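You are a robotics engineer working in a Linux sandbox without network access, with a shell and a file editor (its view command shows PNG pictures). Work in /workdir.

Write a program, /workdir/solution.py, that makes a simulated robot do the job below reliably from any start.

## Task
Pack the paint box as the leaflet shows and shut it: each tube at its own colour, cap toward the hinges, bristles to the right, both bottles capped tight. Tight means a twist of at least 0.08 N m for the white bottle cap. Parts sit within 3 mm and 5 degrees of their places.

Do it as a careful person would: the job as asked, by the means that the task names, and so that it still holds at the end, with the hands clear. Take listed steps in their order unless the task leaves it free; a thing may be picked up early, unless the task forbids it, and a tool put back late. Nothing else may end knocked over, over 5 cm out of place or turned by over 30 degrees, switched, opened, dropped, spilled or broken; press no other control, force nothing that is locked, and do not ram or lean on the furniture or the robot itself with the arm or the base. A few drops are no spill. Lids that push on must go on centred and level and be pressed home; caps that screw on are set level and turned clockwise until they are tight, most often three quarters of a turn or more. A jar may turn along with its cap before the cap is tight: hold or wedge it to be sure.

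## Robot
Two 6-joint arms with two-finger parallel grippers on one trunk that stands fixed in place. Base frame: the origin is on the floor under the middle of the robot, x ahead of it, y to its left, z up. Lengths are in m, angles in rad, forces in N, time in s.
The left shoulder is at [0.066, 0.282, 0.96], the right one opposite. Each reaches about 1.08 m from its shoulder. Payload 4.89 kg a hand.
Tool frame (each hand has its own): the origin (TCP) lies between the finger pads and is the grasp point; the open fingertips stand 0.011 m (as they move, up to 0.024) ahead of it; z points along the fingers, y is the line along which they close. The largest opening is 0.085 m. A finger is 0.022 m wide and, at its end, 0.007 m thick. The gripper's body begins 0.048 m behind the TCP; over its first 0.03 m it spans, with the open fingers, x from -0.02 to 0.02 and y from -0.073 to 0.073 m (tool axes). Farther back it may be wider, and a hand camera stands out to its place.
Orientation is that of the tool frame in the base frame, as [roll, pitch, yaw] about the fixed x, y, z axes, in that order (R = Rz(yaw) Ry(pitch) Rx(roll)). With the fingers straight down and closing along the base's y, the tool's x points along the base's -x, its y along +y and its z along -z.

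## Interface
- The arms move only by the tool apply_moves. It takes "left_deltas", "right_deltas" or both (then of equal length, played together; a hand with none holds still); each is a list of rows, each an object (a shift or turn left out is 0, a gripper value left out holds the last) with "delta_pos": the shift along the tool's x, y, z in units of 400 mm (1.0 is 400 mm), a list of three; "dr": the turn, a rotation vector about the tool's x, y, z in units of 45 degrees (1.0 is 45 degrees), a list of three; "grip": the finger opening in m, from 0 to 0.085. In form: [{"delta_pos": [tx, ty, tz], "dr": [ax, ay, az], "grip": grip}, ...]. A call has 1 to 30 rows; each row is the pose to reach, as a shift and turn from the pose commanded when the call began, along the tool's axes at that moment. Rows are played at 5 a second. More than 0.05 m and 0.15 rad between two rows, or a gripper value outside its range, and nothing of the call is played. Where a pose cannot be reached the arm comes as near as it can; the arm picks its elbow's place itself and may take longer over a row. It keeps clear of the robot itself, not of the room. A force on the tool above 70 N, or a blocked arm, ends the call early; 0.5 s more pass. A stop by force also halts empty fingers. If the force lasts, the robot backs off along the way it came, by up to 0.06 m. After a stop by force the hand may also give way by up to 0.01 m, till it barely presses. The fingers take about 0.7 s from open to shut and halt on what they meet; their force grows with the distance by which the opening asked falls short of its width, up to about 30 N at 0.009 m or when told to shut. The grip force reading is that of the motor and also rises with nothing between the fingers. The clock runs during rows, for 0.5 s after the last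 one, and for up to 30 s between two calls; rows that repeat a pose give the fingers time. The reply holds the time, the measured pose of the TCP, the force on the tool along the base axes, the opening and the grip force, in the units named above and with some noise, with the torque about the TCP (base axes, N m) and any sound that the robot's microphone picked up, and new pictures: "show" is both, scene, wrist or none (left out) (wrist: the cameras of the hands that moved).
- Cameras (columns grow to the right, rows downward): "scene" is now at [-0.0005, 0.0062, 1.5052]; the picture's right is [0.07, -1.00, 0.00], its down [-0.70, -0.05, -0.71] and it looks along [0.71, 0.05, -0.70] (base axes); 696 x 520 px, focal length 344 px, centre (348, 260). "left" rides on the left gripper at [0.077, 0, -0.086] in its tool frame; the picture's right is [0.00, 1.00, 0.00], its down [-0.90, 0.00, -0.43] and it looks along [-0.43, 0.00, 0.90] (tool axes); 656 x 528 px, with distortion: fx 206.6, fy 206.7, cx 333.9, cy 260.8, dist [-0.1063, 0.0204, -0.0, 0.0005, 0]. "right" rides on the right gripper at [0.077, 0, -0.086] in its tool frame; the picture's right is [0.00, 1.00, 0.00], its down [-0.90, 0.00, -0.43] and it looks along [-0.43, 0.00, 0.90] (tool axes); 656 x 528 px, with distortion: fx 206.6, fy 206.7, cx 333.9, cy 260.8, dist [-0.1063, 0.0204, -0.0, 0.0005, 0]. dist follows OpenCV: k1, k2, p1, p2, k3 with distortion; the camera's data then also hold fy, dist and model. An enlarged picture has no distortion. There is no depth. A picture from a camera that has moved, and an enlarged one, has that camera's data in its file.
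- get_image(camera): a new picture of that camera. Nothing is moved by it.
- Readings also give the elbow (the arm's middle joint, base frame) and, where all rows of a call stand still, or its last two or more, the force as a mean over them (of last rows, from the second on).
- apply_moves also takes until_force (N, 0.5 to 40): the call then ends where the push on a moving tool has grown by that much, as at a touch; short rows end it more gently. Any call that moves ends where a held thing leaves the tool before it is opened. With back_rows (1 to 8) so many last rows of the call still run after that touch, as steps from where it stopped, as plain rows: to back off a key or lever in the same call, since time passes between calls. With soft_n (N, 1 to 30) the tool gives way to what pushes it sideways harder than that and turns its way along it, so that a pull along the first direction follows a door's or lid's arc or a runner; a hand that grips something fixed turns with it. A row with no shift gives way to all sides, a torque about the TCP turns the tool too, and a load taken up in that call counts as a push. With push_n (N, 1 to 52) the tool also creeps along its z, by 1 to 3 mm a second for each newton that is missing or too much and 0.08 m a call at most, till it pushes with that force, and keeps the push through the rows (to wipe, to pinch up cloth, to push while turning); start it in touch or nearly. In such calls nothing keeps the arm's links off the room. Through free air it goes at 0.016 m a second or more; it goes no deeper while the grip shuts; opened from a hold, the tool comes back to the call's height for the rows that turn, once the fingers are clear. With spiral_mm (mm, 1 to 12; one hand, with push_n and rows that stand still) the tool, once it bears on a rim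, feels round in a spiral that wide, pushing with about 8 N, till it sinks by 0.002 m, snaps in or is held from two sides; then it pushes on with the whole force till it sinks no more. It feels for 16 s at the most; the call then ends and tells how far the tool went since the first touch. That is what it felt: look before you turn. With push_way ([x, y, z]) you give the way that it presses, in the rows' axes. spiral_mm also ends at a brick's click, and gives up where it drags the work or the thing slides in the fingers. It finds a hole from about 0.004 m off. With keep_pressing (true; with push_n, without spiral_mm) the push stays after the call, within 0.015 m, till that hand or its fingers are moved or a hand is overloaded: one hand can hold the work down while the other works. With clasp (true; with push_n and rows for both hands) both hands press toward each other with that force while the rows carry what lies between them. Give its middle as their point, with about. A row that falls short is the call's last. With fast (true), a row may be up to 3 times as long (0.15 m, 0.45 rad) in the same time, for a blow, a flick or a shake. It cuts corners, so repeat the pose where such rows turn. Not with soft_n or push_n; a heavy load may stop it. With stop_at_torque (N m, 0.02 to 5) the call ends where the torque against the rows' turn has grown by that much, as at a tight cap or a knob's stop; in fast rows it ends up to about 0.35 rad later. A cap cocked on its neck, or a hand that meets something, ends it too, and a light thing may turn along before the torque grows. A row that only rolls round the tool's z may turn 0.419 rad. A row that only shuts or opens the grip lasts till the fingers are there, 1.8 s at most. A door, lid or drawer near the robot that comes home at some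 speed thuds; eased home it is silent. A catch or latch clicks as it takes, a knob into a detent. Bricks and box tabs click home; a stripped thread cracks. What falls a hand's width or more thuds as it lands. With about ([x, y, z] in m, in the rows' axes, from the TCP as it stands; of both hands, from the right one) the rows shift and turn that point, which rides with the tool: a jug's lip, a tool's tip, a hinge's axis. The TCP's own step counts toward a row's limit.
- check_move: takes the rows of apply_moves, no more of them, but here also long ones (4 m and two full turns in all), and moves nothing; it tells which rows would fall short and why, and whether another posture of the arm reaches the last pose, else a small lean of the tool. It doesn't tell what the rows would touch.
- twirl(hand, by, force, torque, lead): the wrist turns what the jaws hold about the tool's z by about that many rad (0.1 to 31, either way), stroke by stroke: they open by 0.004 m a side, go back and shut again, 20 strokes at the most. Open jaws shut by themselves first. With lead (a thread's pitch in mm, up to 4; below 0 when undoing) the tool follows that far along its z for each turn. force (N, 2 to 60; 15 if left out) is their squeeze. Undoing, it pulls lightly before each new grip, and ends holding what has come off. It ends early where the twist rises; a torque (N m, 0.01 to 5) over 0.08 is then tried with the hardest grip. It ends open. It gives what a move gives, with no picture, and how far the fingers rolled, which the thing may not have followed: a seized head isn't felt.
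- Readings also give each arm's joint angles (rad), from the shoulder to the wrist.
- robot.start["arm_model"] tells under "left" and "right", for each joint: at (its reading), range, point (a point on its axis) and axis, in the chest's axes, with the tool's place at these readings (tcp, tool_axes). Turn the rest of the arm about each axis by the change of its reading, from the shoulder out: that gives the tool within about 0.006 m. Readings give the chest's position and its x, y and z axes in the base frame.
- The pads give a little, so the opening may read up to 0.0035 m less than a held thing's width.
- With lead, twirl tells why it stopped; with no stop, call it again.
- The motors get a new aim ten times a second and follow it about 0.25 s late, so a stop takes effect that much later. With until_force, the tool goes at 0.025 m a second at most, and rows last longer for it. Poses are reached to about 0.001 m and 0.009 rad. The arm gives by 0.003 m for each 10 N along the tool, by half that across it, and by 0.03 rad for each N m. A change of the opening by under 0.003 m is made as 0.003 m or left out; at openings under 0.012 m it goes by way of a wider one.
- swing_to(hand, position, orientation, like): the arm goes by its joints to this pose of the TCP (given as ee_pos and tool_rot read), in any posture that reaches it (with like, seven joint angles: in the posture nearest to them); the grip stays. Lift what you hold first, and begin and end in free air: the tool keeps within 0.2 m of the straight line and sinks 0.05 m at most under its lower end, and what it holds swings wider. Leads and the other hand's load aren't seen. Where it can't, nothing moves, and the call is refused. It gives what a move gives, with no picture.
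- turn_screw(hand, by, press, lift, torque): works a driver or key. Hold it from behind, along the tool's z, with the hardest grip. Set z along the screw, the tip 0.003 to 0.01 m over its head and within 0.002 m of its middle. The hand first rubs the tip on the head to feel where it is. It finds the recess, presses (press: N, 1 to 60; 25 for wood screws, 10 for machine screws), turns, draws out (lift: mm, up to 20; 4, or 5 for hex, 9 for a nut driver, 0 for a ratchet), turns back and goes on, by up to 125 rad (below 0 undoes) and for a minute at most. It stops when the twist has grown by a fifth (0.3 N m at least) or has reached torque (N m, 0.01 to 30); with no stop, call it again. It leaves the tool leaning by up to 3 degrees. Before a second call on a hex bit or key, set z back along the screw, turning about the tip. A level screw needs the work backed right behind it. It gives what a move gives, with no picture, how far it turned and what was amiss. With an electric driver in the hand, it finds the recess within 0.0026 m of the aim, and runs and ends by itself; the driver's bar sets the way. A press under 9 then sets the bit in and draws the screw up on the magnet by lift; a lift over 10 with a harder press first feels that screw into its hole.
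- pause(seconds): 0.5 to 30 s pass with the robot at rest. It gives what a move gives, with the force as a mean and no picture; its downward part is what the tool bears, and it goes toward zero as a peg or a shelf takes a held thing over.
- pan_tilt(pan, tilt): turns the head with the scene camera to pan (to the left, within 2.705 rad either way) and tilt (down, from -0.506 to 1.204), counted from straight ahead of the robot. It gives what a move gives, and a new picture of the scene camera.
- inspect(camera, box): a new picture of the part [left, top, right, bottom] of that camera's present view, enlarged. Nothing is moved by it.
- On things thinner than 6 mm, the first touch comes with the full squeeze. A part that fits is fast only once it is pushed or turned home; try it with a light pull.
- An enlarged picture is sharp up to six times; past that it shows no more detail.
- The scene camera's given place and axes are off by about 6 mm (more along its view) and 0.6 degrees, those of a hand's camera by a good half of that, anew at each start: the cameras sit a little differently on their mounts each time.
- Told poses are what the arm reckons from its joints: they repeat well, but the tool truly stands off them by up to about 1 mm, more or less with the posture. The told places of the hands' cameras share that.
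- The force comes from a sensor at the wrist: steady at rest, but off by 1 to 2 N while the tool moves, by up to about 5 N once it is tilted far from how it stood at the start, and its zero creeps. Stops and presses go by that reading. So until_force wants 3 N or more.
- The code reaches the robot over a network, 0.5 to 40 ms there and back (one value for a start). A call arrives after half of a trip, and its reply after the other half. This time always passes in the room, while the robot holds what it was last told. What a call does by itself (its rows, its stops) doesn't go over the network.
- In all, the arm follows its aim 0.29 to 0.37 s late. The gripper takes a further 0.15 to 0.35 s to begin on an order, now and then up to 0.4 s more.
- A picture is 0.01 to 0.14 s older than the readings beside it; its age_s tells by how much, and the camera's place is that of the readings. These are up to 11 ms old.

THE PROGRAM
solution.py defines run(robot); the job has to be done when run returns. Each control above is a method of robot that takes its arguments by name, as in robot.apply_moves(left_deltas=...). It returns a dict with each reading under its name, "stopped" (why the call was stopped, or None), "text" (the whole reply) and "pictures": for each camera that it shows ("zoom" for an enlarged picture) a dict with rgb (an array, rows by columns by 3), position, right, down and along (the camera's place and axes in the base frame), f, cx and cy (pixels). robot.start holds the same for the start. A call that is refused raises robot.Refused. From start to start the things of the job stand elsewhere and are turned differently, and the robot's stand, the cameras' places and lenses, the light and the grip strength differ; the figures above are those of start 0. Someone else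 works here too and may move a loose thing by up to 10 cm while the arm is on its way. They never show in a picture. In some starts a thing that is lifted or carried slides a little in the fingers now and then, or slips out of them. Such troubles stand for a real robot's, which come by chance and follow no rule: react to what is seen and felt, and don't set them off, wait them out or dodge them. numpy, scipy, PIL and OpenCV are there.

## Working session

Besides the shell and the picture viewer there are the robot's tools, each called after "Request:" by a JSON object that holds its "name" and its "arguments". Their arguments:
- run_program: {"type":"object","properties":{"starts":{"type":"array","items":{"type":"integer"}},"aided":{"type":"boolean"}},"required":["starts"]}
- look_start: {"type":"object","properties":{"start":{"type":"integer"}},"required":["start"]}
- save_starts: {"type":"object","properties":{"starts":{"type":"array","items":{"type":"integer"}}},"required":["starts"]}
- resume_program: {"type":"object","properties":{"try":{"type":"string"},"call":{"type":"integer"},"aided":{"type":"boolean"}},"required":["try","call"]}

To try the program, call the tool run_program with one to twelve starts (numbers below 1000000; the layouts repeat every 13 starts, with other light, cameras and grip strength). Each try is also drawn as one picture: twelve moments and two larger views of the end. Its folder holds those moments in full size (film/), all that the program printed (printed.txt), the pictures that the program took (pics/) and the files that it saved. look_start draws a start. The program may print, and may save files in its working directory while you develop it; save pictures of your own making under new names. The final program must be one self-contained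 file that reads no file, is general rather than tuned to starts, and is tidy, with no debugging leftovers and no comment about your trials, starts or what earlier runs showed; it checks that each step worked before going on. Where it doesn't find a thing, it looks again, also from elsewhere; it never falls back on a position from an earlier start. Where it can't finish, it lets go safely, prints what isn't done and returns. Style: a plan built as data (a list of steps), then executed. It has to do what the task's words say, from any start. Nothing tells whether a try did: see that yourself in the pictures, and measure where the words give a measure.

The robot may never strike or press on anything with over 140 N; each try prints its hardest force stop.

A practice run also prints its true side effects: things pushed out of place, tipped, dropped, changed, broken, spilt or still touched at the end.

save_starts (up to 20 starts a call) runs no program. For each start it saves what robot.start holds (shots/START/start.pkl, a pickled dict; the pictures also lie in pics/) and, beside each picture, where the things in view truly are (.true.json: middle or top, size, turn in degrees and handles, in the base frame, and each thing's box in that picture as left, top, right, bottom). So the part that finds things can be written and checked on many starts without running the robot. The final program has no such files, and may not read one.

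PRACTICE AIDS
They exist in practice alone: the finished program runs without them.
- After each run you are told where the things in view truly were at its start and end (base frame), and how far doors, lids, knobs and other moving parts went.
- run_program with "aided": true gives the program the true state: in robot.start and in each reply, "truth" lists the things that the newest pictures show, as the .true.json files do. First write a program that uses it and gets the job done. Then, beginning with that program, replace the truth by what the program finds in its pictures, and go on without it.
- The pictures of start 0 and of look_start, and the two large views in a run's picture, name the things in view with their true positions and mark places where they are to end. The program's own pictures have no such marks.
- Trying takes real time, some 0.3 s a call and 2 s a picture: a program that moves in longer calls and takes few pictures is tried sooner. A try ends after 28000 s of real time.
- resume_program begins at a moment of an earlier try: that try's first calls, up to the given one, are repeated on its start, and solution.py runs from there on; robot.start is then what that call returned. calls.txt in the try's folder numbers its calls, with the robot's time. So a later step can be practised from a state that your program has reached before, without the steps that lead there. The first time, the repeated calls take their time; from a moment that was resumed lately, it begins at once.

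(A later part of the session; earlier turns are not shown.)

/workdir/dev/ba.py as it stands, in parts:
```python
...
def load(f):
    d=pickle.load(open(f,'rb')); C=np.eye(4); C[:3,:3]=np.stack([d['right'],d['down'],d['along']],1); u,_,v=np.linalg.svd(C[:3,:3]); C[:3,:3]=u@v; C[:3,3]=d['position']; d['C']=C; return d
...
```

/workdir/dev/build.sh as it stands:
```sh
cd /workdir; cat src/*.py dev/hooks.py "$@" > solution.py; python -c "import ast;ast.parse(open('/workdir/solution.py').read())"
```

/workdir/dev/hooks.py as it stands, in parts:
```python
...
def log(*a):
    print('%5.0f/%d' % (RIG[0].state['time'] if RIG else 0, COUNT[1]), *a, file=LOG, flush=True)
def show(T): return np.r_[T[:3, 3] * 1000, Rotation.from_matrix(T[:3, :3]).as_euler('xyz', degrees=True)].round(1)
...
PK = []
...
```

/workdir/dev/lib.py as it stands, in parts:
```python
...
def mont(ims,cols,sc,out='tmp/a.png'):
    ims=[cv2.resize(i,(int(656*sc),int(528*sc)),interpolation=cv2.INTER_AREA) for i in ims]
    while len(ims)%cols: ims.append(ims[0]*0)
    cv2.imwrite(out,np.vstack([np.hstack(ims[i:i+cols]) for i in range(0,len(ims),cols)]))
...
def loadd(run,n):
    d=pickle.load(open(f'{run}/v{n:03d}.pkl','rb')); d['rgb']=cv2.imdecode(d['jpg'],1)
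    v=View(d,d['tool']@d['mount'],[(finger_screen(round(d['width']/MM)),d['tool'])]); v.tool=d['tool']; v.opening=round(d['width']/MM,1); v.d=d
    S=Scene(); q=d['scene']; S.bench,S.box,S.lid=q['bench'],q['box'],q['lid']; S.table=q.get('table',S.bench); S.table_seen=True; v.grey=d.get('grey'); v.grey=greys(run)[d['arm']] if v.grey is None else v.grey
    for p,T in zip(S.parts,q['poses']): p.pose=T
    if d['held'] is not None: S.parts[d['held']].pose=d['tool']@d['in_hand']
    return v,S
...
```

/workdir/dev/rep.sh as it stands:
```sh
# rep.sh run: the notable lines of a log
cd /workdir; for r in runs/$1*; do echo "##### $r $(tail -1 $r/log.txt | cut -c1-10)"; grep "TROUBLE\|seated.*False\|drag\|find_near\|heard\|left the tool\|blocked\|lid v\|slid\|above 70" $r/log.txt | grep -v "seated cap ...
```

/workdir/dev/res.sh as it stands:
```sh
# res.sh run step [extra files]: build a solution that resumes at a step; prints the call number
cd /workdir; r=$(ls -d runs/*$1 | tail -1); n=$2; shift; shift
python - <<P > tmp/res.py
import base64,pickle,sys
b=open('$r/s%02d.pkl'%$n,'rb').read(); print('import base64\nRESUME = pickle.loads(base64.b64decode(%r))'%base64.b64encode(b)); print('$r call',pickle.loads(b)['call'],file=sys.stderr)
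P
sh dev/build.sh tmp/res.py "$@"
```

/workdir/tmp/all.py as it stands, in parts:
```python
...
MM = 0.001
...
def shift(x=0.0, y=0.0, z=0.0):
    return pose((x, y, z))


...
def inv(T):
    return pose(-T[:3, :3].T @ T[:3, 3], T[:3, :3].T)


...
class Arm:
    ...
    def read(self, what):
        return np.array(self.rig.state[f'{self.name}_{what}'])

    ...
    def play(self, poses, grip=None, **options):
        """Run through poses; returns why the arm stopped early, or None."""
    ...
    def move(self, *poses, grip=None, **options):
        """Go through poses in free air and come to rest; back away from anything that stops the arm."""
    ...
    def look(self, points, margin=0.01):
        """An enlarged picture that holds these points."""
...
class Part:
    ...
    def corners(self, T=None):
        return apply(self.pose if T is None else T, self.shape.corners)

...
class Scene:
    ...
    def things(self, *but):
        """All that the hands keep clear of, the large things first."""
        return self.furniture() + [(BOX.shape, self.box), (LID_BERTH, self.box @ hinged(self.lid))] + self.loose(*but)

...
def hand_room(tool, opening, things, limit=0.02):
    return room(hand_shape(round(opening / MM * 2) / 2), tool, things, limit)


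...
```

Request:
{"name": "run_program", "arguments": {"starts": [93,94,96,97,98,100,102,103], "aided": true}}

```text
start 93: the program ran to its end; ended at 848 s after 545 calls; force stops 0; side effects: none; picture: runs/046_start93/film.png
truly, at the start (base frame, m): walnut paint box middle [0.825, 0.01, 0.771], turned -90.0 degrees; small white paint tube middle [0.886, 0.347, 0.758], turned -85.0 degrees; small yellow paint tube middle [0.746, 0.286, 0.758], turned -85.0 degrees; small ochre paint tube middle [0.886, 0.225, 0.758], turned -90.0 degrees; small orange paint tube middle [0.746, 0.408, 0.758], turned -95.0 degrees; small crimson paint tube middle [0.886, 0.286, 0.758], turned -95.0 degrees; small violet paint tube middle [0.746, 0.225, 0.758], turned -95.0 degrees; small blue paint tube middle [0.746, 0.347, 0.758], turned -90.0 degrees; small umber paint tube middle [0.886, 0.408, 0.758], turned -90.0 degrees; tube keeper bar middle [0.677, 0.01, 0.759], turned -90.0 degrees; box divider middle [0.905, -0.385, 0.767], turned -90.0 degrees; box dipper middle [0.817, -0.415, 0.767], turned 92.0 degrees; square medium bottle middle [0.914, -0.187, 0.777], turned -156.0 degrees; square medium bottle middle [1.005, -0.312, 0.765], turned 5.0 degrees; short black brush middle [0.695, -0.295, 0.768], turned -90.0 degrees; short black brush middle [0.735, -0.295, 0.768], turned -90.0 degrees
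truly, at the end (base frame, m): walnut paint box middle [0.824, 0.01, 0.771], turned -90.0 degrees; small white paint tube middle [0.87, 0.135, 0.764], turned -91.0 degrees; small yellow paint tube middle [0.87, 0.1, 0.764], turned -91.0 degrees; small ochre paint tube middle [0.87, 0.064, 0.764], turned -90.0 degrees; small orange paint tube middle [0.871, 0.028, 0.764], turned -91.0 degrees; small crimson paint tube middle [0.87, -0.009, 0.764], turned -90.0 degrees; small violet paint tube middle [0.871, -0.045, 0.764], turned -90.0 degrees; small blue paint tube middle [0.87, -0.081, 0.764], turned -90.0 degrees; small umber paint tube middle [0.871, -0.116, 0.764], turned -90.0 degrees; tube keeper bar middle [0.838, 0.011, 0.781], turned 90.0 degrees; box divider middle [0.771, 0.0, 0.773], turned -90.0 degrees; box dipper middle [0.77, -0.03, 0.773], turned 152.0 degrees; square medium bottle middle [0.77, -0.073, 0.783], turned -178.0 degrees; square medium bottle middle [0.77, -0.119, 0.783], turned -88.0 degrees; short black brush middle [0.797, 0.084, 0.783], turned -90.0 degrees; short black brush middle [0.77, 0.082, 0.782], turned -90.0 degrees

start 94: the program ran to its end; ended at 954 s after 593 calls; force stops 1, the hardest at 70 N; side effects: none; picture: runs/046_start94/film.png
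truly, at the start (base frame, m): walnut paint box middle [0.813, 0.015, 0.771], turned -88.0 degrees; small white paint tube middle [0.864, 0.354, 0.758], turned -83.0 degrees; small yellow paint tube middle [0.726, 0.289, 0.758], turned -83.0 degrees; small ochre paint tube middle [0.867, 0.232, 0.758], turned -88.0 degrees; small orange paint tube middle [0.722, 0.41, 0.758], turned -93.0 degrees; small crimson paint tube middle [0.865, 0.292, 0.758], turned -93.0 degrees; small violet paint tube middle [0.727, 0.228, 0.758], turned -93.0 degrees; small blue paint tube middle [0.724, 0.35, 0.758], turned -88.0 degrees; small umber paint tube middle [0.862, 0.414, 0.758], turned -88.0 degrees; tube keeper bar middle [0.665, 0.011, 0.759], turned -88.0 degrees; box divider middle [0.904, -0.378, 0.767], turned -88.0 degrees; box dipper middle [0.612, -0.262, 0.756], turned -89.0 degrees; square medium bottle middle [0.924, -0.197, 0.777], turned -88.0 degrees; square medium bottle middle [0.967, -0.28, 0.777], turned 13.0 degrees; short black brush middle [0.692, -0.294, 0.768], turned -88.0 degrees; short black brush middle [0.732, -0.293, 0.768], turned -88.0 degrees
truly, at the end (base frame, m): walnut paint box middle [0.812, 0.015, 0.771], turned -88.0 degrees; small white paint tube middle [0.854, 0.141, 0.764], turned -89.0 degrees; small yellow paint tube middle [0.856, 0.107, 0.764], turned -89.0 degrees; small ochre paint tube middle [0.856, 0.071, 0.764], turned -88.0 degrees; small orange paint tube middle [0.858, 0.034, 0.764], turned -88.0 degrees; small crimson paint tube middle [0.859, -0.001, 0.764], turned -88.0 degrees; small violet paint tube middle [0.86, -0.038, 0.764], turned -89.0 degrees; small blue paint tube middle [0.861, -0.074, 0.764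], turned -88.0 degrees; small umber paint tube middle [0.861, -0.108, 0.764], turned -87.0 degrees; tube keeper bar middle [0.824, 0.015, 0.781], turned -88.0 degrees; box divider middle [0.757, 0.003, 0.773], turned 92.0 degrees; box dipper middle [0.759, -0.027, 0.773], turned -154.0 degrees; square medium bottle middle [0.761, -0.115, 0.783], turned 93.0 degrees; square medium bottle middle [0.76, -0.069, 0.783], turned -87.0 degrees; short black brush middle [0.782, 0.087, 0.782], turned -89.0 degrees; short black brush middle [0.756, 0.088, 0.782], turned -89.0 degrees

start 96: the program ran to its end; ended at 858 s after 558 calls; force stops 0; side effects: none; picture: runs/046_start96/film.png
truly, at the start (base frame, m): walnut paint box middle [0.825, 0.01, 0.771], turned -90.0 degrees; small white paint tube middle [0.885, 0.347, 0.758], turned -85.0 degrees; small yellow paint tube middle [0.745, 0.286, 0.758], turned -85.0 degrees; small ochre paint tube middle [0.885, 0.225, 0.758], turned -90.0 degrees; small orange paint tube middle [0.745, 0.408, 0.758], turned -95.0 degrees; small crimson paint tube middle [0.885, 0.286, 0.758], turned -95.0 degrees; small violet paint tube middle [0.745, 0.225, 0.758], turned -95.0 degrees; small blue paint tube middle [0.745, 0.347, 0.758], turned -90.0 degrees; small umber paint tube middle [0.885, 0.408, 0.758], turned -90.0 degrees; tube keeper bar middle [0.677, 0.01, 0.759], turned -90.0 degrees; box divider middle [0.905, -0.385, 0.767], turned -90.0 degrees; box dipper middle [0.894, -0.315, 0.767], turned -177.0 degrees; square medium bottle middle [0.93, -0.205, 0.777], turned -90.0 degrees; square medium bottle middle [1.012, -0.347, 0.765], turned -135.0 degrees; short black brush middle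 [0.695, -0.295, 0.768], turned -90.0 degrees; short black brush middle [0.735, -0.295, 0.768], turned -90.0 degrees
truly, at the end (base frame, m): walnut paint box middle [0.824, 0.01, 0.771], turned -90.0 degrees; small white paint tube middle [0.87, 0.135, 0.764], turned -92.0 degrees; small yellow paint tube middle [0.871, 0.1, 0.764], turned -90.0 degrees; small ochre paint tube middle [0.87, 0.065, 0.764], turned -90.0 degrees; small orange paint tube middle [0.87, 0.029, 0.764], turned -89.0 degrees; small crimson paint tube middle [0.871, -0.008, 0.764], turned -89.0 degrees; small violet paint tube middle [0.871, -0.044, 0.764], turned -90.0 degrees; small blue paint tube middle [0.871, -0.08, 0.764], turned -90.0 degrees; small umber paint tube middle [0.87, -0.116, 0.764], turned -89.0 degrees; tube keeper bar middle [0.837, 0.01, 0.781], turned 90.0 degrees; box divider middle [0.771, 0.0, 0.773], turned -90.0 degrees; box dipper middle [0.77, -0.03, 0.773], turned -117.0 degrees; square medium bottle middle [0.77, -0.073, 0.783], turned -178.0 degrees; square medium bottle middle [0.77, -0.119, 0.783], turned 91.0 degrees; short black brush middle [0.797, 0.082, 0.782], turned -90.0 degrees; short black brush middle [0.744, 0.082, 0.782], turned -90.0 degrees
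the right arm was stopped: stopped in row 3 (right hand): the held thing left the tool; the commanded pose is now the measured one

start 97: the program ran to its end; ended at 923 s after 597 calls; force stops 0; side effects: none; picture: runs/046_start97/film.png
truly, at the start (base frame, m): walnut paint box middle [0.825, -0.04, 0.771], turned -90.0 degrees; small white paint tube middle [0.886, 0.297, 0.758], turned -85.0 degrees; small yellow paint tube middle [0.746, 0.236, 0.758], turned -85.0 degrees; small ochre paint tube middle [0.886, 0.175, 0.758], turned -90.0 degrees; small orange paint tube middle [0.746, 0.358, 0.758], turned -95.0 degrees; small crimson paint tube middle [0.886, 0.236, 0.758], turned -95.0 degrees; small violet paint tube middle [0.746, 0.175, 0.758], turned -95.0 degrees; small blue paint tube middle [0.746, 0.297, 0.758], turned -90.0 degrees; small umber paint tube middle [0.886, 0.358, 0.758], turned -90.0 degrees; tube keeper bar middle [0.677, -0.04, 0.759], turned -90.0 degrees; box divider middle [0.905, -0.435, 0.767], turned -90.0 degrees; box dipper middle [0.639, -0.342, 0.755], turned 178.0 degrees; square medium bottle middle [0.945, -0.246, 0.777], turned -38.0 degrees; square medium bottle middle [0.957, -0.394, 0.777], turned 46.0 degrees; short black brush middle [0.695, -0.345, 0.768], turned -90.0 degrees; short black brush middle [0.735, -0.345, 0.768], turned -90.0 degrees
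truly, at the end (base frame, m): walnut paint box middle [0.824, -0.04, 0.771], turned -90.0 degrees; small white paint tube middle [0.871, 0.086, 0.764], turned -92.0 degrees; small yellow paint tube middle [0.87, 0.049, 0.764], turned -90.0 degrees; small ochre paint tube middle [0.871, 0.013, 0.764], turned -90.0 degrees; small orange paint tube middle [0.871, -0.022, 0.764], turned -90.0 degrees; small crimson paint tube middle [0.871, -0.059, 0.764], turned -90.0 degrees; small violet paint tube middle [0.87, -0.094, 0.764], turned -90.0 degrees; small blue paint tube middle [0.87, -0.13, 0.764], turned -90.0 degrees; small umber paint tube middle [0.87, -0.166, 0.764], turned -88.0 degrees; tube keeper bar middle [0.838, -0.041, 0.781], turned 90.0 degrees; box divider middle [0.771, -0.05, 0.773], turned -90.0 degrees; box dipper middle [0.771, -0.08, 0.773], turned -122.0 degrees; square medium bottle middle [0.77, -0.169, 0.783], turned 2.0 degrees; square medium bottle middle [0.77, -0.123, 0.783], turned 2.0 degrees; short black brush middle [0.797, 0.032, 0.782], turned -90.0 degrees; short black brush middle [0.77, 0.032, 0.782], turned -90.0 degrees

start 98: the program ran to its end; ended at 918 s after 578 calls; force stops 0; side effects: none; picture: runs/046_start98/film.png
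truly, at the start (base frame, m): walnut paint box middle [0.834, 0.073, 0.771], turned -91.0 degrees; small white paint tube middle [0.898, 0.41, 0.758], turned -86.0 degrees; small yellow paint tube middle [0.757, 0.35, 0.758], turned -86.0 degrees; small ochre paint tube middle [0.896, 0.287, 0.758], turned -91.0 degrees; small orange paint tube middle [0.758, 0.472, 0.758], turned -96.0 degrees; small crimson paint tube middle [0.897, 0.348, 0.758], turned -96.0 degrees; small violet paint tube middle [0.756, 0.289, 0.758], turned -96.0 degrees; small blue paint tube middle [0.758, 0.411, 0.758], turned -91.0 degrees; small umber paint tube middle [0.898, 0.47, 0.758], turned -91.0 degrees; tube keeper bar middle [0.645, 0.195, 0.746], turned 93.0 degrees; box divider middle [0.91, -0.323, 0.767], turned -91.0 degrees; box dipper middle [0.967, -0.248, 0.767], turned -90.0 degrees; square medium bottle middle [0.937, -0.143, 0.777], turned -91.0 degrees; square medium bottle middle [0.912, -0.229, 0.777], turned -121.0 degrees; short black brush middle [0.701, -0.231, 0.768], turned -91.0 degrees; short black brush middle [0.741, -0.231, 0.768], turned -91.0 degrees
truly, at the end (base frame, m): walnut paint box middle [0.834, 0.073, 0.771], turned -91.0 degrees; small white paint tube middle [0.88, 0.198, 0.764], turned -91.0 degrees; small yellow paint tube middle [0.881, 0.163, 0.764], turned -90.0 degrees; small ochre paint tube middle [0.88, 0.127, 0.764], turned -91.0 degrees; small orange paint tube middle [0.88, 0.091, 0.764], turned -91.0 degrees; small crimson paint tube middle [0.88, 0.055, 0.764], turned -91.0 degrees; small violet paint tube middle [0.879, 0.019, 0.764], turned -91.0 degrees; small blue paint tube middle [0.879, -0.017, 0.764], turned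 -91.0 degrees; small umber paint tube middle [0.879, -0.053, 0.764], turned -90.0 degrees; tube keeper bar middle [0.847, 0.072, 0.781], turned -91.0 degrees; box divider middle [0.78, 0.063, 0.773], turned -91.0 degrees; box dipper middle [0.78, 0.034, 0.773], turned -30.0 degrees; square medium bottle middle [0.779, -0.055, 0.783], turned 0.0 degrees; square medium bottle middle [0.779, -0.01, 0.783], turned 1.0 degrees; short black brush middle [0.781, 0.146, 0.782], turned -90.0 degrees; short black brush middle [0.755, 0.147, 0.782], turned -91.0 degrees
the right arm was stopped: stopped in row 3 (right hand): the held thing left the tool; the commanded pose is now the measured one

start 100: the program ran to its end; ended at 918 s after 591 calls; force stops 0; side effects: none; picture: runs/046_start100/film.png
truly, at the start (base frame, m): walnut paint box middle [0.834, 0.009, 0.771], turned -91.0 degrees; small white paint tube middle [0.902, 0.344, 0.758], turned -86.0 degrees; small yellow paint tube middle [0.761, 0.286, 0.758], turned -86.0 degrees; small ochre paint tube middle [0.899, 0.222, 0.758], turned -91.0 degrees; small orange paint tube middle [0.763, 0.408, 0.758], turned -96.0 degrees; small crimson paint tube middle [0.901, 0.283, 0.758], turned -96.0 degrees; small violet paint tube middle [0.759, 0.225, 0.758], turned -96.0 degrees; small blue paint tube middle [0.762, 0.347, 0.758], turned -91.0 degrees; small umber paint tube middle [0.903, 0.405, 0.758], turned -91.0 degrees; tube keeper bar middle [0.66, -0.029, 0.757], turned -102.0 degrees; box divider middle [0.906, -0.388, 0.767], turned -91.0 degrees; box dipper middle [0.807, -0.439, 0.76], turned 24.0 degrees; square medium bottle middle [0.935, -0.208, 0.777], turned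 -91.0 degrees; square medium bottle middle [0.974, -0.279, 0.777], turned -34.0 degrees; short black brush middle [0.698, -0.293, 0.768], turned -91.0 degrees; short black brush middle [0.738, -0.294, 0.768], turned -91.0 degrees
truly, at the end (base frame, m): walnut paint box middle [0.834, 0.009, 0.771], turned -91.0 degrees; small white paint tube middle [0.883, 0.134, 0.764], turned -92.0 degrees; small yellow paint tube middle [0.882, 0.098, 0.764], turned -91.0 degrees; small ochre paint tube middle [0.882, 0.062, 0.764], turned -91.0 degrees; small orange paint tube middle [0.881, 0.026, 0.764], turned -91.0 degrees; small crimson paint tube middle [0.88, -0.01, 0.764], turned -91.0 degrees; small violet paint tube middle [0.879, -0.047, 0.764], turned -91.0 degrees; small blue paint tube middle [0.878, -0.082, 0.764], turned -92.0 degrees; small umber paint tube middle [0.878, -0.119, 0.764], turned -90.0 degrees; tube keeper bar middle [0.847, 0.009, 0.781], turned 89.0 degrees; box divider middle [0.78, 0.0, 0.773], turned -91.0 degrees; box dipper middle [0.78, -0.03, 0.773], turned 25.0 degrees; square medium bottle middle [0.777, -0.119, 0.783], turned -90.0 degrees; square medium bottle middle [0.779, -0.073, 0.783], turned 90.0 degrees; short black brush middle [0.808, 0.082, 0.782], turned -92.0 degrees; short black brush middle [0.756, 0.085, 0.783], turned -92.0 degrees

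start 102: the program ran to its end; ended at 1027 s after 654 calls; force stops 0; side effects: none; picture: runs/046_start102/film.png
truly, at the start (base frame, m): walnut paint box middle [0.871, 0.023, 0.771], turned 87.0 degrees; small white paint tube middle [0.9, 0.361, 0.758], turned -86.0 degrees; small yellow paint tube middle [0.759, 0.302, 0.758], turned -86.0 degrees; small ochre paint tube middle [0.898, 0.239, 0.758], turned -91.0 degrees; small orange paint tube middle [0.761, 0.424, 0.758], turned -96.0 degrees; small crimson paint tube middle [0.899, 0.299, 0.758], turned -96.0 degrees; small violet paint tube middle [0.758, 0.241, 0.758], turned -96.0 degrees; small blue paint tube middle [0.76, 0.363, 0.758], turned -91.0 degrees; small umber paint tube middle [0.901, 0.422, 0.758], turned -91.0 degrees; tube keeper bar middle [0.686, 0.027, 0.759], turned -91.0 degrees; box divider middle [0.907, -0.372, 0.767], turned -91.0 degrees; box dipper middle [0.937, -0.317, 0.767], turned -96.0 degrees; square medium bottle middle [0.91, -0.2, 0.777], turned -76.0 degrees; square medium bottle middle [0.934, -0.252, 0.777], turned -91.0 degrees; short black brush middle [0.699, -0.278, 0.768], turned -91.0 degrees; short black brush middle [0.739, -0.279, 0.768], turned -91.0 degrees
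truly, at the end (base frame, m): walnut paint box middle [0.839, 0.025, 0.771], turned -91.0 degrees; small white paint tube middle [0.886, 0.151, 0.764], turned -91.0 degrees; small yellow paint tube middle [0.886, 0.114, 0.764], turned -91.0 degrees; small ochre paint tube middle [0.885, 0.079, 0.764], turned -90.0 degrees; small orange paint tube middle [0.885, 0.043, 0.764], turned -91.0 degrees; small crimson paint tube middle [0.884, 0.007, 0.764], turned -91.0 degrees; small violet paint tube middle [0.885, -0.029, 0.764], turned -91.0 degrees; small blue paint tube middle [0.885, -0.065, 0.764], turned -91.0 degrees; small umber paint tube middle [0.884, -0.101, 0.764], turned -90.0 degrees; tube keeper bar middle [0.853, 0.025, 0.781], turned -91.0 degrees; box divider middle [0.786, 0.016, 0.773], turned -91.0 degrees; short black brush middle [0.812, 0.099, 0.782], turned -91.0 degrees; short black brush middle [0.787, 0.099, 0.782], turned -91.0 degrees; short black brush middle [0.761, 0.1, 0.783], turned -90.0 degrees; white bottle cap middle [0.784, -0.057, 0.804], turned -156.0 degrees

start 103: the program ran to its end; ended at 1017 s after 649 calls; force stops 0; side effects: none; picture: runs/046_start103/film.png
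truly, at the start (base frame, m): walnut paint box middle [0.868, -0.008, 0.771], turned 91.0 degrees; small white paint tube middle [0.89, 0.351, 0.758], turned -85.0 degrees; small yellow paint tube middle [0.75, 0.29, 0.758], turned -85.0 degrees; small ochre paint tube middle [0.89, 0.229, 0.758], turned -90.0 degrees; small orange paint tube middle [0.749, 0.412, 0.758], turned -95.0 degrees; small crimson paint tube middle [0.89, 0.29, 0.758], turned -95.0 degrees; small violet paint tube middle [0.75, 0.229, 0.758], turned -95.0 degrees; small blue paint tube middle [0.75, 0.351, 0.758], turned -90.0 degrees; small umber paint tube middle [0.889, 0.412, 0.758], turned -90.0 degrees; tube keeper bar middle [0.649, -0.002, 0.756], turned 74.0 degrees; box divider middle [0.911, -0.381, 0.767], turned -90.0 degrees; box dipper middle [0.621, -0.328, 0.755], turned 67.0 degrees; square medium bottle middle [0.935, -0.201, 0.777], turned -90.0 degrees; square medium bottle middle [0.948, -0.304, 0.777], turned 52.0 degrees; short black brush middle [0.7, -0.291, 0.768], turned -90.0 degrees; short black brush middle [0.74, -0.291, 0.768], turned -90.0 degrees
truly, at the end (base frame, m): walnut paint box middle [0.833, 0.014, 0.771], turned -90.0 degrees; small white paint tube middle [0.88, 0.14, 0.764], turned -91.0 degrees; small yellow paint tube middle [0.879, 0.103, 0.764], turned -91.0 degrees; small ochre paint tube middle [0.879, 0.067, 0.764], turned -90.0 degrees; small orange paint tube middle [0.88, 0.033, 0.764], turned -90.0 degrees; small crimson paint tube middle [0.879, -0.004, 0.764], turned -91.0 degrees; small violet paint tube middle [0.879, -0.039, 0.764], turned -90.0 degrees; small blue paint tube middle [0.879, -0.076, 0.764], turned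 -90.0 degrees; small umber paint tube middle [0.879, -0.112, 0.764], turned -90.0 degrees; tube keeper bar middle [0.846, 0.015, 0.781], turned -90.0 degrees; box dipper middle [0.779, -0.025, 0.773], turned 126.0 degrees; short black brush middle [0.779, 0.087, 0.782], turned -91.0 degrees; short black brush middle [0.754, 0.088, 0.782], turned -90.0 degrees; short black brush middle [0.805, 0.087, 0.782], turned -90.0 degrees
```

```bash
cd /workdir && sh dev/rep.sh 046 170 16; ls runs/046_start94 runs/046_start94/film | grep -v pkl
```

```text
##### runs/046_start100   918/591 
   17/12   lid v6 95.83 [44, 64, 53]
  323/239 seated white tube False [65] [ 1.9  0.   2.  -2.  -2.1  0.2] err [-0.2 -1.4  0.9]
  323/239 seated yellow tube False [69] [ 1.2 -0.4  2.2 -1.5 -3.1  0.8] err [-0.4 -1.   1.1]
  392/284 == step 12 slide the divider in
  890/577   lid v167 95.41 [49, 50, 74]
  913/589   lid v168 -0.31 [50, 74, 64]
##### runs/046_start102  1027/654 
   17/12   lid v6 94.98 [47, 79, 64]
  156/70   slid [ -6.4 -29.6  -0.8  -0.1  -0.  -87.7]
  206/104   slid [-1.  10.9 -0.9 -0.  -0.   0.3]
  220/115   lid v26 95.59 [53, 75, 68]
  579/385 == step 12 slide the divider in
  999/639   lid v169 95.44 [58, 58, 78]
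 1023/652   lid v170 -0.18 [58, 78, 72]
##### runs/046_start103  1017/649 
   16/12   lid v6 95.21 [44, 74, 69]
  185/83   slid [ -6.5 -29.4  -1.2  -0.1  -0.  -89.7]
  235/117   slid [ 0.5  9.3 -1.1 -0.   0.  -0.5]
  248/128   lid v28 95.97 [54, 71, 59]
  560/374 == step 12 slide the divider in
  989/634   lid v171 95.48 [58, 58, 79]
 1013/647   lid v172 -0.06 [58, 79, 70]
##### runs/046_start93   848/545 
   18/12   lid v6 95.35 [46, 69, 60]
  326/240 seated white tube False [70] [ 2.6 -0.2  1.8 -1.9 -3.  -0.4] err [-0.9 -1.6  1.4]
  372/270 == step 12 slide the divider in
  823/533   lid v151 95.44 [57, 57, 74]
  844/543   lid v152 -0.28 [57, 74, 68]
##### runs/046_start94   954/593 
   17/12   lid v6 95.02 [40, 57, 62]
  333/242 seated white tube False [68] [ 3.2 -1.   3.  -2.5 -4.5  0. ] err [-0.8 -0.7  2.6]
  383/275 == step 12 slide the divider in
  927/580   lid v162 95.36 [55, 55, 73]
  950/591   lid v163 -0.29 [55, 73, 64]
##### runs/046_start96   858/558 
   16/12   lid v6 95.24 [47, 68, 54]
  324/242 seated white tube False [71] [ 2.5 -1.2  1.9 -1.8 -2.9 -0.8] err [ 0.3 -0.7  1.4]
  370/272 == step 12 slide the divider in
  392/285    > apply_moves stopped in row 3 (right hand): the held thing left the tool; the commanded pose is now the measured one
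  392/285 TROUBLE the right arm was stopped: stopped in row 3 (right hand): the held thing left the tool; the commanded pose is now the measured one [67, 67] [67, 67]
  401/292   find_near v80 divider [47, 70, 70, 70] [ 906.  -384.   763.2    0.4   -0.1   89.9] err [ 0.   1.  -3.8]
  833/546   lid v155 95.43 [50, 52, 78]
  853/556   lid v156 -0.19 [52, 78, 65]
##### runs/046_start97   923/597 
   16/12   lid v6 95.6 [44, 58, 64]
  401/287 == step 12 slide the divider in
  896/584   lid v158 95.46 [50, 50, 79]
  918/595   lid v159 0.0 [50, 79, 64]
##### runs/046_start98   918/578 
   17/12   lid v6 95.57 [45, 66, 64]
  414/289 == step 12 slide the divider in
  755/474    > apply_moves stopped in row 3 (right hand): the held thing left the tool; the commanded pose is now the measured one
  755/474 TROUBLE the right arm was stopped: stopped in row 3 (right hand): the held thing left the tool; the commanded pose is now the measured one [69, 70] [69, 70]
  764/481   find_near v129 brush [57, 57, 59, 59] [ 782.2 -230.3  765.9    0.     0.   -89.6] err [41.2  0.7 -2.1]
  889/563   lid v154 95.39 [46, 46, 76]
  914/576   lid v155 -0.06 [46, 76, 69]
runs/046_start94:
calls.txt
film
film.png
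log.txt
pics
printed.txt
solution.py

runs/046_start94/film:
00_0s.png
01_61s.png
02_89s.png
03_128s.png
04_164s.png
05_231s.png
06_286s.png
07_400s.png
08_498s.png
09_710s.png
10_844s.png
11_954s.png
```

```bash
cd /workdir && grep -n -B14 -A22 "above 70\|70 N" runs/046_start94/log.txt | cut -c1-190 | head -70
```

```text
6-   17/12 == step 1 turn the box to face the robot
7-   17/12 == step 2 lay the white tube in its slot
8-   17/12 route white tube 1s l(0.89,0.36) y7 l1/-5 o12 c0.0 | l(0.88,0.14) y1 l0/-5 o3 c1.0
9-   54/17   settled v8 white tube [90, 90, 89] [ 0.1 -0.4 -0.3 -0.  -0.  -0.1]
10-   54/17     err [ 0.4 -0.5  0.3]
11-   58/19   feel -0.0 [ 0.1  0.1 -0. ] [0.  0.5 0. ]
12-   59/20   jaws 20.8 -> 21.6 1.1 [ 0.3  0.6 -0.1]
13-   62/22   jaws 33.5 -> 33.5 0.1 [-0.1  0.4 -0.2]
14-   63/23   jaws 20.5 -> 21.6 2.2 [-0.1  0.5 -0.1]
15-   65/25 route white tube 0s l(0.88,0.14) y1 l-0/-5 o3 c1.0
16-   71/27   box v9 True [ 2.  -0.6  1.9 -0.   0.   0.1]
17-   71/28   load v10 [80, 79] [ 0.3  0.  -0.1  0.  -0.  -0. ] err [ 0.  -0.2 -0.4]
18-   74/30   box v11 True [ 0.5 -0.3 -0.6  0.  -0.  -0.1]
19-   74/31   load v12 [82, 85] [-0.2 -0.1  0.4  0.1 -0.   0. ] err [ 0.5 -0.3 -0.3]
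20:   81/36    > apply_moves stopped in row 8 (left hand): the force on the tool passed its limit at 70 N (the readings are from after the stop); the commanded pose is now the measured one
21-   81/36   feel 0.2 [-0.6 -0.6  0.2] [-0.3  0.4 -0.1]
22-   83/37   jaws 24.4 -> 24.1 0.0 [ 0.1  0.2 -0.4]
23-   84/39   box v13 True [ 0.2  0.5 -0.5 -0.  -0.   0. ]
24-   84/39 seated white tube True [87] [ 1.1 -0.2  0.7  0.  -0.1 -0.8] err [0.6 0.1 0. ]
25-   84/39 seated white tube True [87] [ 1.1 -0.2  0.7  0.  -0.1 -0.8] err [0.6 0.1 0. ]
26-   84/39 == step 3 lay the yellow tube in its slot
27-   84/39 route yellow tube 0s l(0.75,0.29) y7 l1/-10 o12 c0.1 | l(0.88,0.11) y2 l0/-10 o3 c1.0
28-   87/43   settled v15 yellow tube [90, 90, 89] [ 0.2 -0.8 -0.5 -0.  -0.  -0.1]
29-   87/43     err [ 0.3 -0.5  0. ]
30-   91/45   feel 0.1 [-0.   0.5  0.1] [-0.7  0.7 -0.4]
31-   92/46   jaws 20.8 -> 21.2 0.4 [-0.6  0.7 -0.6]
32-   95/48   jaws 33.5 -> 33.1 0.0 [-0.7  0.7 -0.6]
33-   96/49   jaws 20.5 -> 21.2 2.9 [-0.7  0.4 -0.6]
34-   99/51 route yellow tube 0s l(0.88,0.11) y2 l0/-10 o3 c1.0
35-  102/53   box v16 True [-0.4 -0.2  0.2  0.   0.  -0. ]
36-  102/54   load v17 [85, 85] [ 0.2 -0.1  0.3  0.   0.  -0.2] err [ 0.2  0.1 -0.3]
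37-  104/56   box v18 True [ 0.3  0.  -0.1 -0.  -0.   0. ]
38-  104/57   load v19 [74, 81] [-0. -0.  0. -0. -0. -0.] err [ 0.6 -0.5 -0.4]
39-  112/62   feel -0.0 [-0.   0.6 -0. ] [-0.1  0.2 -0.1]
40-  113/63   jaws 24.0 -> 24.1 0.0 [-0.1  0.4 -0.6]
41-  114/65   box v20 True [ 0.   0.2 -0.2  0.   0.   0. ]
42-  114/65 seated yellow tube True [88] [-0.6  0.5  0.5  0.3 -0.1 -0.2] err [ 1.3 -0.3 -0.2]
```

```bash
cd /workdir && grep -H "passed its limit" runs/*/log.txt | cut -c1-170; sed -i 's/above 70/passed its limit/; s/\\|slid\\|/\\|  slid\\|/' dev/rep.sh; sed -n 34,38p runs/046_start94/calls.txt | cut -c1-900; cat src/20_hand.py
```

```text
runs/036_start50/log.txt:  229/86    > apply_moves stopped in row 19 (left hand): the force on the tool passed its limit at 70 N (the readings are from after the stop); t
runs/036_start50/log.txt:  231/87 TROUBLE the left arm was stopped: stopped in row 19 (left hand): the force on the tool passed its limit at 70 N (the readings are from a
runs/046_start94/log.txt:   81/36    > apply_moves stopped in row 8 (left hand): the force on the tool passed its limit at 70 N (the readings are from after the stop); th
34 77.5 s apply_moves
35 78.6 s apply_moves
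36 80.8 s apply_moves
37 82.6 s apply_moves
38 83.7 s apply_moves


# ---------------------------------------------------------------------------------- the hand

OPEN = 0.085
MOUNT = pose((0.077, 0, -0.086)) @ turn('y', -25.5 * DEG) @ turn('z', 90 * DEG)
PAD = ((11, -37.2), (11, -3.1), (8.8, 0))
BACKING = [(7.5, out, z) for out, z in ((6, -3), (13.5, -7), (13.5, -45), (6, -45))]


def tip_ahead(width):
    """How far the fingertips stand ahead of the TCP at an opening."""
    return np.sqrt(0.05715 ** 2 - (width / 2 - 0.006) ** 2) - 0.0325


def finger_solids(width, profile, colour=None):
    """A solid on each finger, from (half breadth, distance out from the pad's face, height over its tip)."""
    half, tip = width / 2 / MM, tip_ahead(width) / MM
    return [Solid([(s * x, side * (half + out), tip + z) for s in (-1, 1) for x, out, z in profile], colour)
            for side in (-1, 1)]


@functools.lru_cache(maxsize=None)
def pad_shape(opening):
    """The finger ends as their camera sees them, at an opening in mm."""
    layers = [([(x, out, z) for x, z in PAD for out in outs], colour)
              for outs, colour in (((0.15, 1.7), 'skin'), ((1.7, 6.85), 'pad'))] + [(BACKING, 'backing')]
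    return Shape([solid for layer in layers for solid in finger_solids(opening * MM, *layer)], spacing=1 * MM)


@functools.lru_cache(maxsize=None)
def hand_shape(opening):
    """The gripper with its camera, at an opening in mm."""
    width = opening * MM
    solids = finger_solids(width, [(x, out, z) for x, z in PAD for out in (0, 6.7)]) + finger_solids(width, BACKING)
    half, tip, knuckle = opening / 2, tip_ahead(width) / MM, min(68.5, 62.5 + opening / 8)
    outer = [(half + out, tip + z) for out, z in ((0, -37), (14, -37.5), (26.5, -42.5), (30.5, -45.5))]
    links = ((13.5, outer + [(knuckle, -60 - opening / 4), (knuckle, -80), (38, -90)]),
             (19.5, [(half, tip - 36), (half + 13.5, tip - 36), (22, -85), (6, -85)]))
    solids += [Solid([(s * breadth, side * y, z) for s in (-1, 1) for y, z in corners])
               for breadth, corners in links for side in (-1, 1)]
    solids += [block((-20, 20), (-43, 43), (-100, -48)), lathe(2, None, (-95, 39), (-165, 39)),
               block((30, 103), (-18, 18), (-118, -84)), block((-58, -30), (-18, 18), (-124, -84))]
    return Shape(solids, spacing=3 * MM)


@functools.lru_cache(maxsize=None)
def finger_screen(opening):
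    """What of the gripper hides things from its own camera, at an opening in mm."""
    width = opening * MM
    solids = finger_solids(width, [(12, out, z) for out in (-0.8, 15.5) for z in (1, -45)])
    solids += finger_solids(width, [(21, -1, -33), (21, 38, -33), (21, 3 - opening / 2, -80), (21, 75 - opening / 2, -80)])
    return Shape(solids + [block((-24, 24), (-75, 75), (-70, -44))], spacing=1)


def tool_pose(position, yaw=0.0, lean=(0.0, 0.0)):
    """Fingers down, turned by yaw, then leant by a level rotation vector."""
    return pose(position, Rotation.from_rotvec([*lean, 0]).as_matrix() @ turn('z', yaw)[:3, :3] @ np.diag([-1.0, 1, -1]))


def yaw_and_lean(T):
    axis = np.cross(-UP, T[:3, 2])
    lean = unit(axis) * np.arctan2(np.linalg.norm(axis), -T[2, 2])
    upright = Rotation.from_rotvec(-lean).as_matrix() @ T[:3, :3]
    return np.arctan2(-upright[0, 1], upright[1, 1]), lean[:2]


class Grip:
    """A way to hold a thing: the tool's pose in the thing's frame, and the thing's width there."""

    def __init__(self, T, width, cost):
        self.pose, self.width, self.cost = T, width, cost

    def centred(self, T):
        """A thing's pose in the tool's frame, after the closing fingers have brought it to their middle."""
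        return shift(y=-(T @ self.pose)[1, 3]) @ T


def pinch(centre, width, depth, frame=np.eye(4), leans=range(-60, 61, 10), rolls=(0,), cost=0.0):
    """Grips on a point of a thing (in mm), with the pads reaching a depth beyond that point.

    The fingers come down the frame's z and close along its y; they lean about y and roll about x, in degrees.
    """
    grips = []
    for lean, roll in itertools.product(leans, rolls):
        sin, cos, aside = abs(np.sin(lean * DEG)), np.cos(lean * DEG), np.clip(-lean / 5, -5, 5)
        bite = max(2.5, (depth + sin * abs(aside) - max(sin * x + cos * z for x, z in PAD)) / cos)
        T = pose(np.array(centre) * MM) @ frame @ tool_pose((0, 0, 0)) @ turn('x', roll * DEG) @ turn('y', lean * DEG)
        grips.append(Grip(T @ shift(-aside * MM, 0, bite * MM - tip_ahead(width * MM)), width * MM, cost + abs(roll) / 40))
    return grips
```

View /workdir/runs/046_start94/film.png

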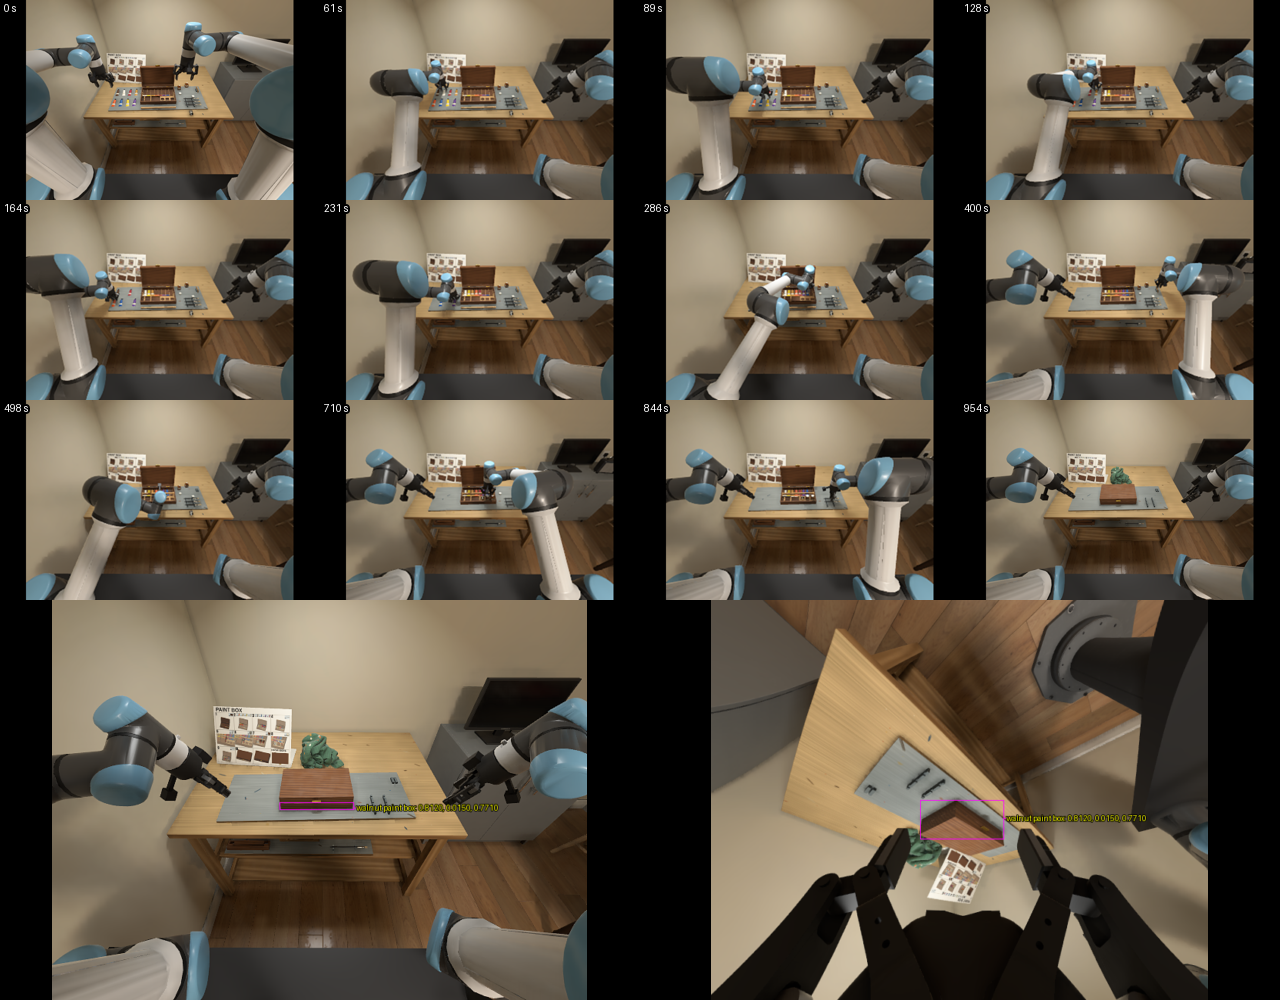

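```bash
cd /workdir && cat > tmp/x.py <<'EOF'
_feel = Arm.feel
def feel(self, T, force=4, step=0.005):
    if not self.held: return _feel(self, T, force, step)
    S = PK[0].scene
    log('target in box', show(inv(S.box) @ T), 'room', [round(hand_room(T, o, S.things(self.held)) / MM, 2) for o in (self.width, self.width + 2.8 * MM)])
    for dz in (6, 4, 3, 2, 1.5, 1, 0.5, 0, -0.5, -1, -1.5):
        r = self.play([shift(z=dz * MM) @ T] * 2, until_force=6)
        log('dz', dz, r, (self.pose - T)[:3, 3] * 1000, self.read('force'), self.read('wrist_torque') * 100, self.read('gripper_force'))
        if dz in (0, -1.5): self.look(self.held.corners(self.pose @ self.in_hand), 0.02)
    self.move(shift(z=0.009) @ T)
    for dx in (-0.6, -1.2, -1.8, -2.4):
        U = shift(*S.box[:3, 0] * dx * MM) @ T
        self.move(shift(z=0.009) @ U); r = _feel(self, U, force, step); log('dx', dx)
    raise SystemExit
Arm.feel = feel
EOF
sh dev/res.sh 046_start94 2 tmp/x.py
```

```text
runs/046_start94 call 12
```

Request:
{"name": "resume_program", "arguments": {"try": "046_start94", "call": 12}}

```text
start 94: the program ran to its end; ended at 82 s after 48 calls; force stops 0; side effects: paints white is still touched; picture: runs/047_start94/film.png
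truly, at the start (base frame, m): walnut paint box middle [0.813, 0.015, 0.771], turned -88.0 degrees; small white paint tube middle [0.864, 0.354, 0.758], turned -83.0 degrees; small yellow paint tube middle [0.726, 0.289, 0.758], turned -83.0 degrees; small ochre paint tube middle [0.867, 0.232, 0.758], turned -88.0 degrees; small orange paint tube middle [0.722, 0.41, 0.758], turned -93.0 degrees; small crimson paint tube middle [0.865, 0.292, 0.758], turned -93.0 degrees; small violet paint tube middle [0.727, 0.228, 0.758], turned -93.0 degrees; small blue paint tube middle [0.724, 0.35, 0.758], turned -88.0 degrees; small umber paint tube middle [0.862, 0.414, 0.758], turned -88.0 degrees; tube keeper bar middle [0.665, 0.011, 0.759], turned -88.0 degrees; box divider middle [0.904, -0.378, 0.767], turned -88.0 degrees; box dipper middle [0.612, -0.262, 0.756], turned -89.0 degrees; square medium bottle middle [0.924, -0.197, 0.777], turned -88.0 degrees; square medium bottle middle [0.967, -0.28, 0.777], turned 13.0 degrees; short black brush middle [0.692, -0.294, 0.768], turned -88.0 degrees; short black brush middle [0.732, -0.293, 0.768], turned -88.0 degrees
truly, at the end (base frame, m): walnut paint box middle [0.813, 0.015, 0.771], turned -88.0 degrees; small white paint tube middle [0.855, 0.145, 0.769], turned -89.0 degrees; small yellow paint tube middle [0.726, 0.289, 0.758], turned -83.0 degrees; small ochre paint tube middle [0.867, 0.232, 0.758], turned -88.0 degrees; small orange paint tube middle [0.722, 0.41, 0.758], turned -93.0 degrees; small crimson paint tube middle [0.865, 0.292, 0.758], turned -93.0 degrees; small violet paint tube middle [0.727, 0.228, 0.758], turned -93.0 degrees; small blue paint tube middle [0.724, 0.35, 0.758],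 turned -88.0 degrees; small umber paint tube middle [0.862, 0.414, 0.758], turned -88.0 degrees; tube keeper bar middle [0.665, 0.011, 0.759], turned -88.0 degrees; box divider middle [0.904, -0.378, 0.767], turned -88.0 degrees; box dipper middle [0.612, -0.262, 0.756], turned -89.0 degrees; square medium bottle middle [0.924, -0.197, 0.777], turned -88.0 degrees; square medium bottle middle [0.967, -0.28, 0.777], turned 13.0 degrees; short black brush middle [0.692, -0.294, 0.768], turned -88.0 degrees; short black brush middle [0.732, -0.293, 0.768], turned -88.0 degrees
```

```bash
cd /workdir && tail -28 runs/047_start94/log.txt | cut -c1-170; python - <<'EOF'
exec(open('/workdir/dev/lib.py').read())
ims=[loadd('runs/047_start94',n)[0].rgb[::-1,::-1,::-1] for n in (7,8)]
mont(ims,2,1)
EOF
```

```text
   36/25 route white tube 0s l(0.88,0.14) y0 l0/-5 o3 c0.9
   46/27   box v3 True [ 2.4 -0.8  1.9 -0.   0.   0. ]
   46/28   load v4 [81, 81] [ 0.8  0.1  0.1  0.1 -0.  -0.2] err [-12.4 -87.8  51.8]
   46/28 route white tube 0s l(0.88,0.14) y0 l0/-5 o3 c0.8
   48/30   box v5 True [-0.3  0.1 -0.4 -0.   0.  -0. ]
   48/31   load v6 [80, 80] [-0.1 -0.   0.2  0.1 -0.  -0.1] err [-12.1 -90.1  53.9]
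   50/33   box v7 True [ 0.2  0.  -0.   0.  -0.  -0.1]
   50/34   load v8 [82, 84] [-0.1 -0.1  0.1  0.1 -0.   0. ] err [-11.3 -90.   17.9]
   56/38 target in box [-125.5   70.8   40.   179.7    4.9  -91.7] room [np.float64(1.08), np.float64(1.18)]
   57/39 dz 6 None [ 0.  -0.6  6. ] [-0.6  0.3 -0.6] [ -4. -11.  -1.] 2.6
   58/40 dz 4 None [-0.9 -0.6  4.1] [-0.2  0.6 -0.6] [-8. -6.  0.] 2.2
   59/41 dz 3 None [-0.8 -0.7  2.9] [-0.1  0.3 -0.6] [-4. -3.  1.] 2.2
   60/42 dz 2 None [-0.9 -0.6  1.8] [-0.2  0.4 -0.8] [-5. -5.  0.] 2.3
   61/43 dz 1.5 None [-0.9 -0.6  1.9] [-0.2  0.3 -0.6] [-3. -5.  1.] 2.5
   62/44 dz 1 None [-0.8 -0.5  0.8] [-0.1  0.2 -0.7] [-2. -5.  1.] 2.6
   63/45 dz 0.5 None [-0.8 -0.5  0.9] [-0.2  0.2 -0.4] [-1. -5.  2.] 2.1
   64/46 dz 0 None [-0.8 -0.5  0.9] [ 0.   0.3 -0.7] [-2. -3.  2.] 2.2
   66/48 dz -0.5 None [-0.7 -0.5 -0.4] [-0.2  0.2 -0.5] [-2. -6.  1.] 2.5
   67/49 dz -1 None [-0.7 -0.5 -0.4] [-0.3  0.7 -0.2] [-8. -6.  1.] 2.5
   68/50 dz -1.5 None [-0.7 -0.5 -0.4] [0.  0.4 2.2] [-7.  1.  1.] 1.7
   72/54   feel -0.1 [ 0.  -0.1 -0.1] [-0.5  0.2 -0.6]
   72/54 dx -0.6
   75/56   feel 0.3 [ 0.  -0.2  0.3] [-0.3  0.3 -0.5]
   75/56 dx -1.2
   79/58   feel -0.0 [-0.   0.2 -0. ] [-0.2  0.3 -0.5]
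   79/58 dx -1.8
   82/60   feel 0.2 [0.1 0.3 0.2] [ 0.   0.  -0.3]
   82/60 dx -2.4
```

```bash
cd /workdir; python - <<'EOF'
import json,glob
for s in range(13):
    t=[]
    for f in ('scene','left','right'):
        for a in json.load(open(f'/workdir/shots/{s}/pics/000_{f}.true.json'))['things']:
            if not any(a['centre']==b['centre'] for b in t): t.append(a)
    print(s,[(a['name'].split()[-1],a['centre'],a.get('size')) for a in t if 'cap' in a['name']])
EOF
```

```text
0 []
1 []
2 []
3 []
4 []
5 []
6 []
7 []
8 []
9 []
10 []
11 []
12 []
```

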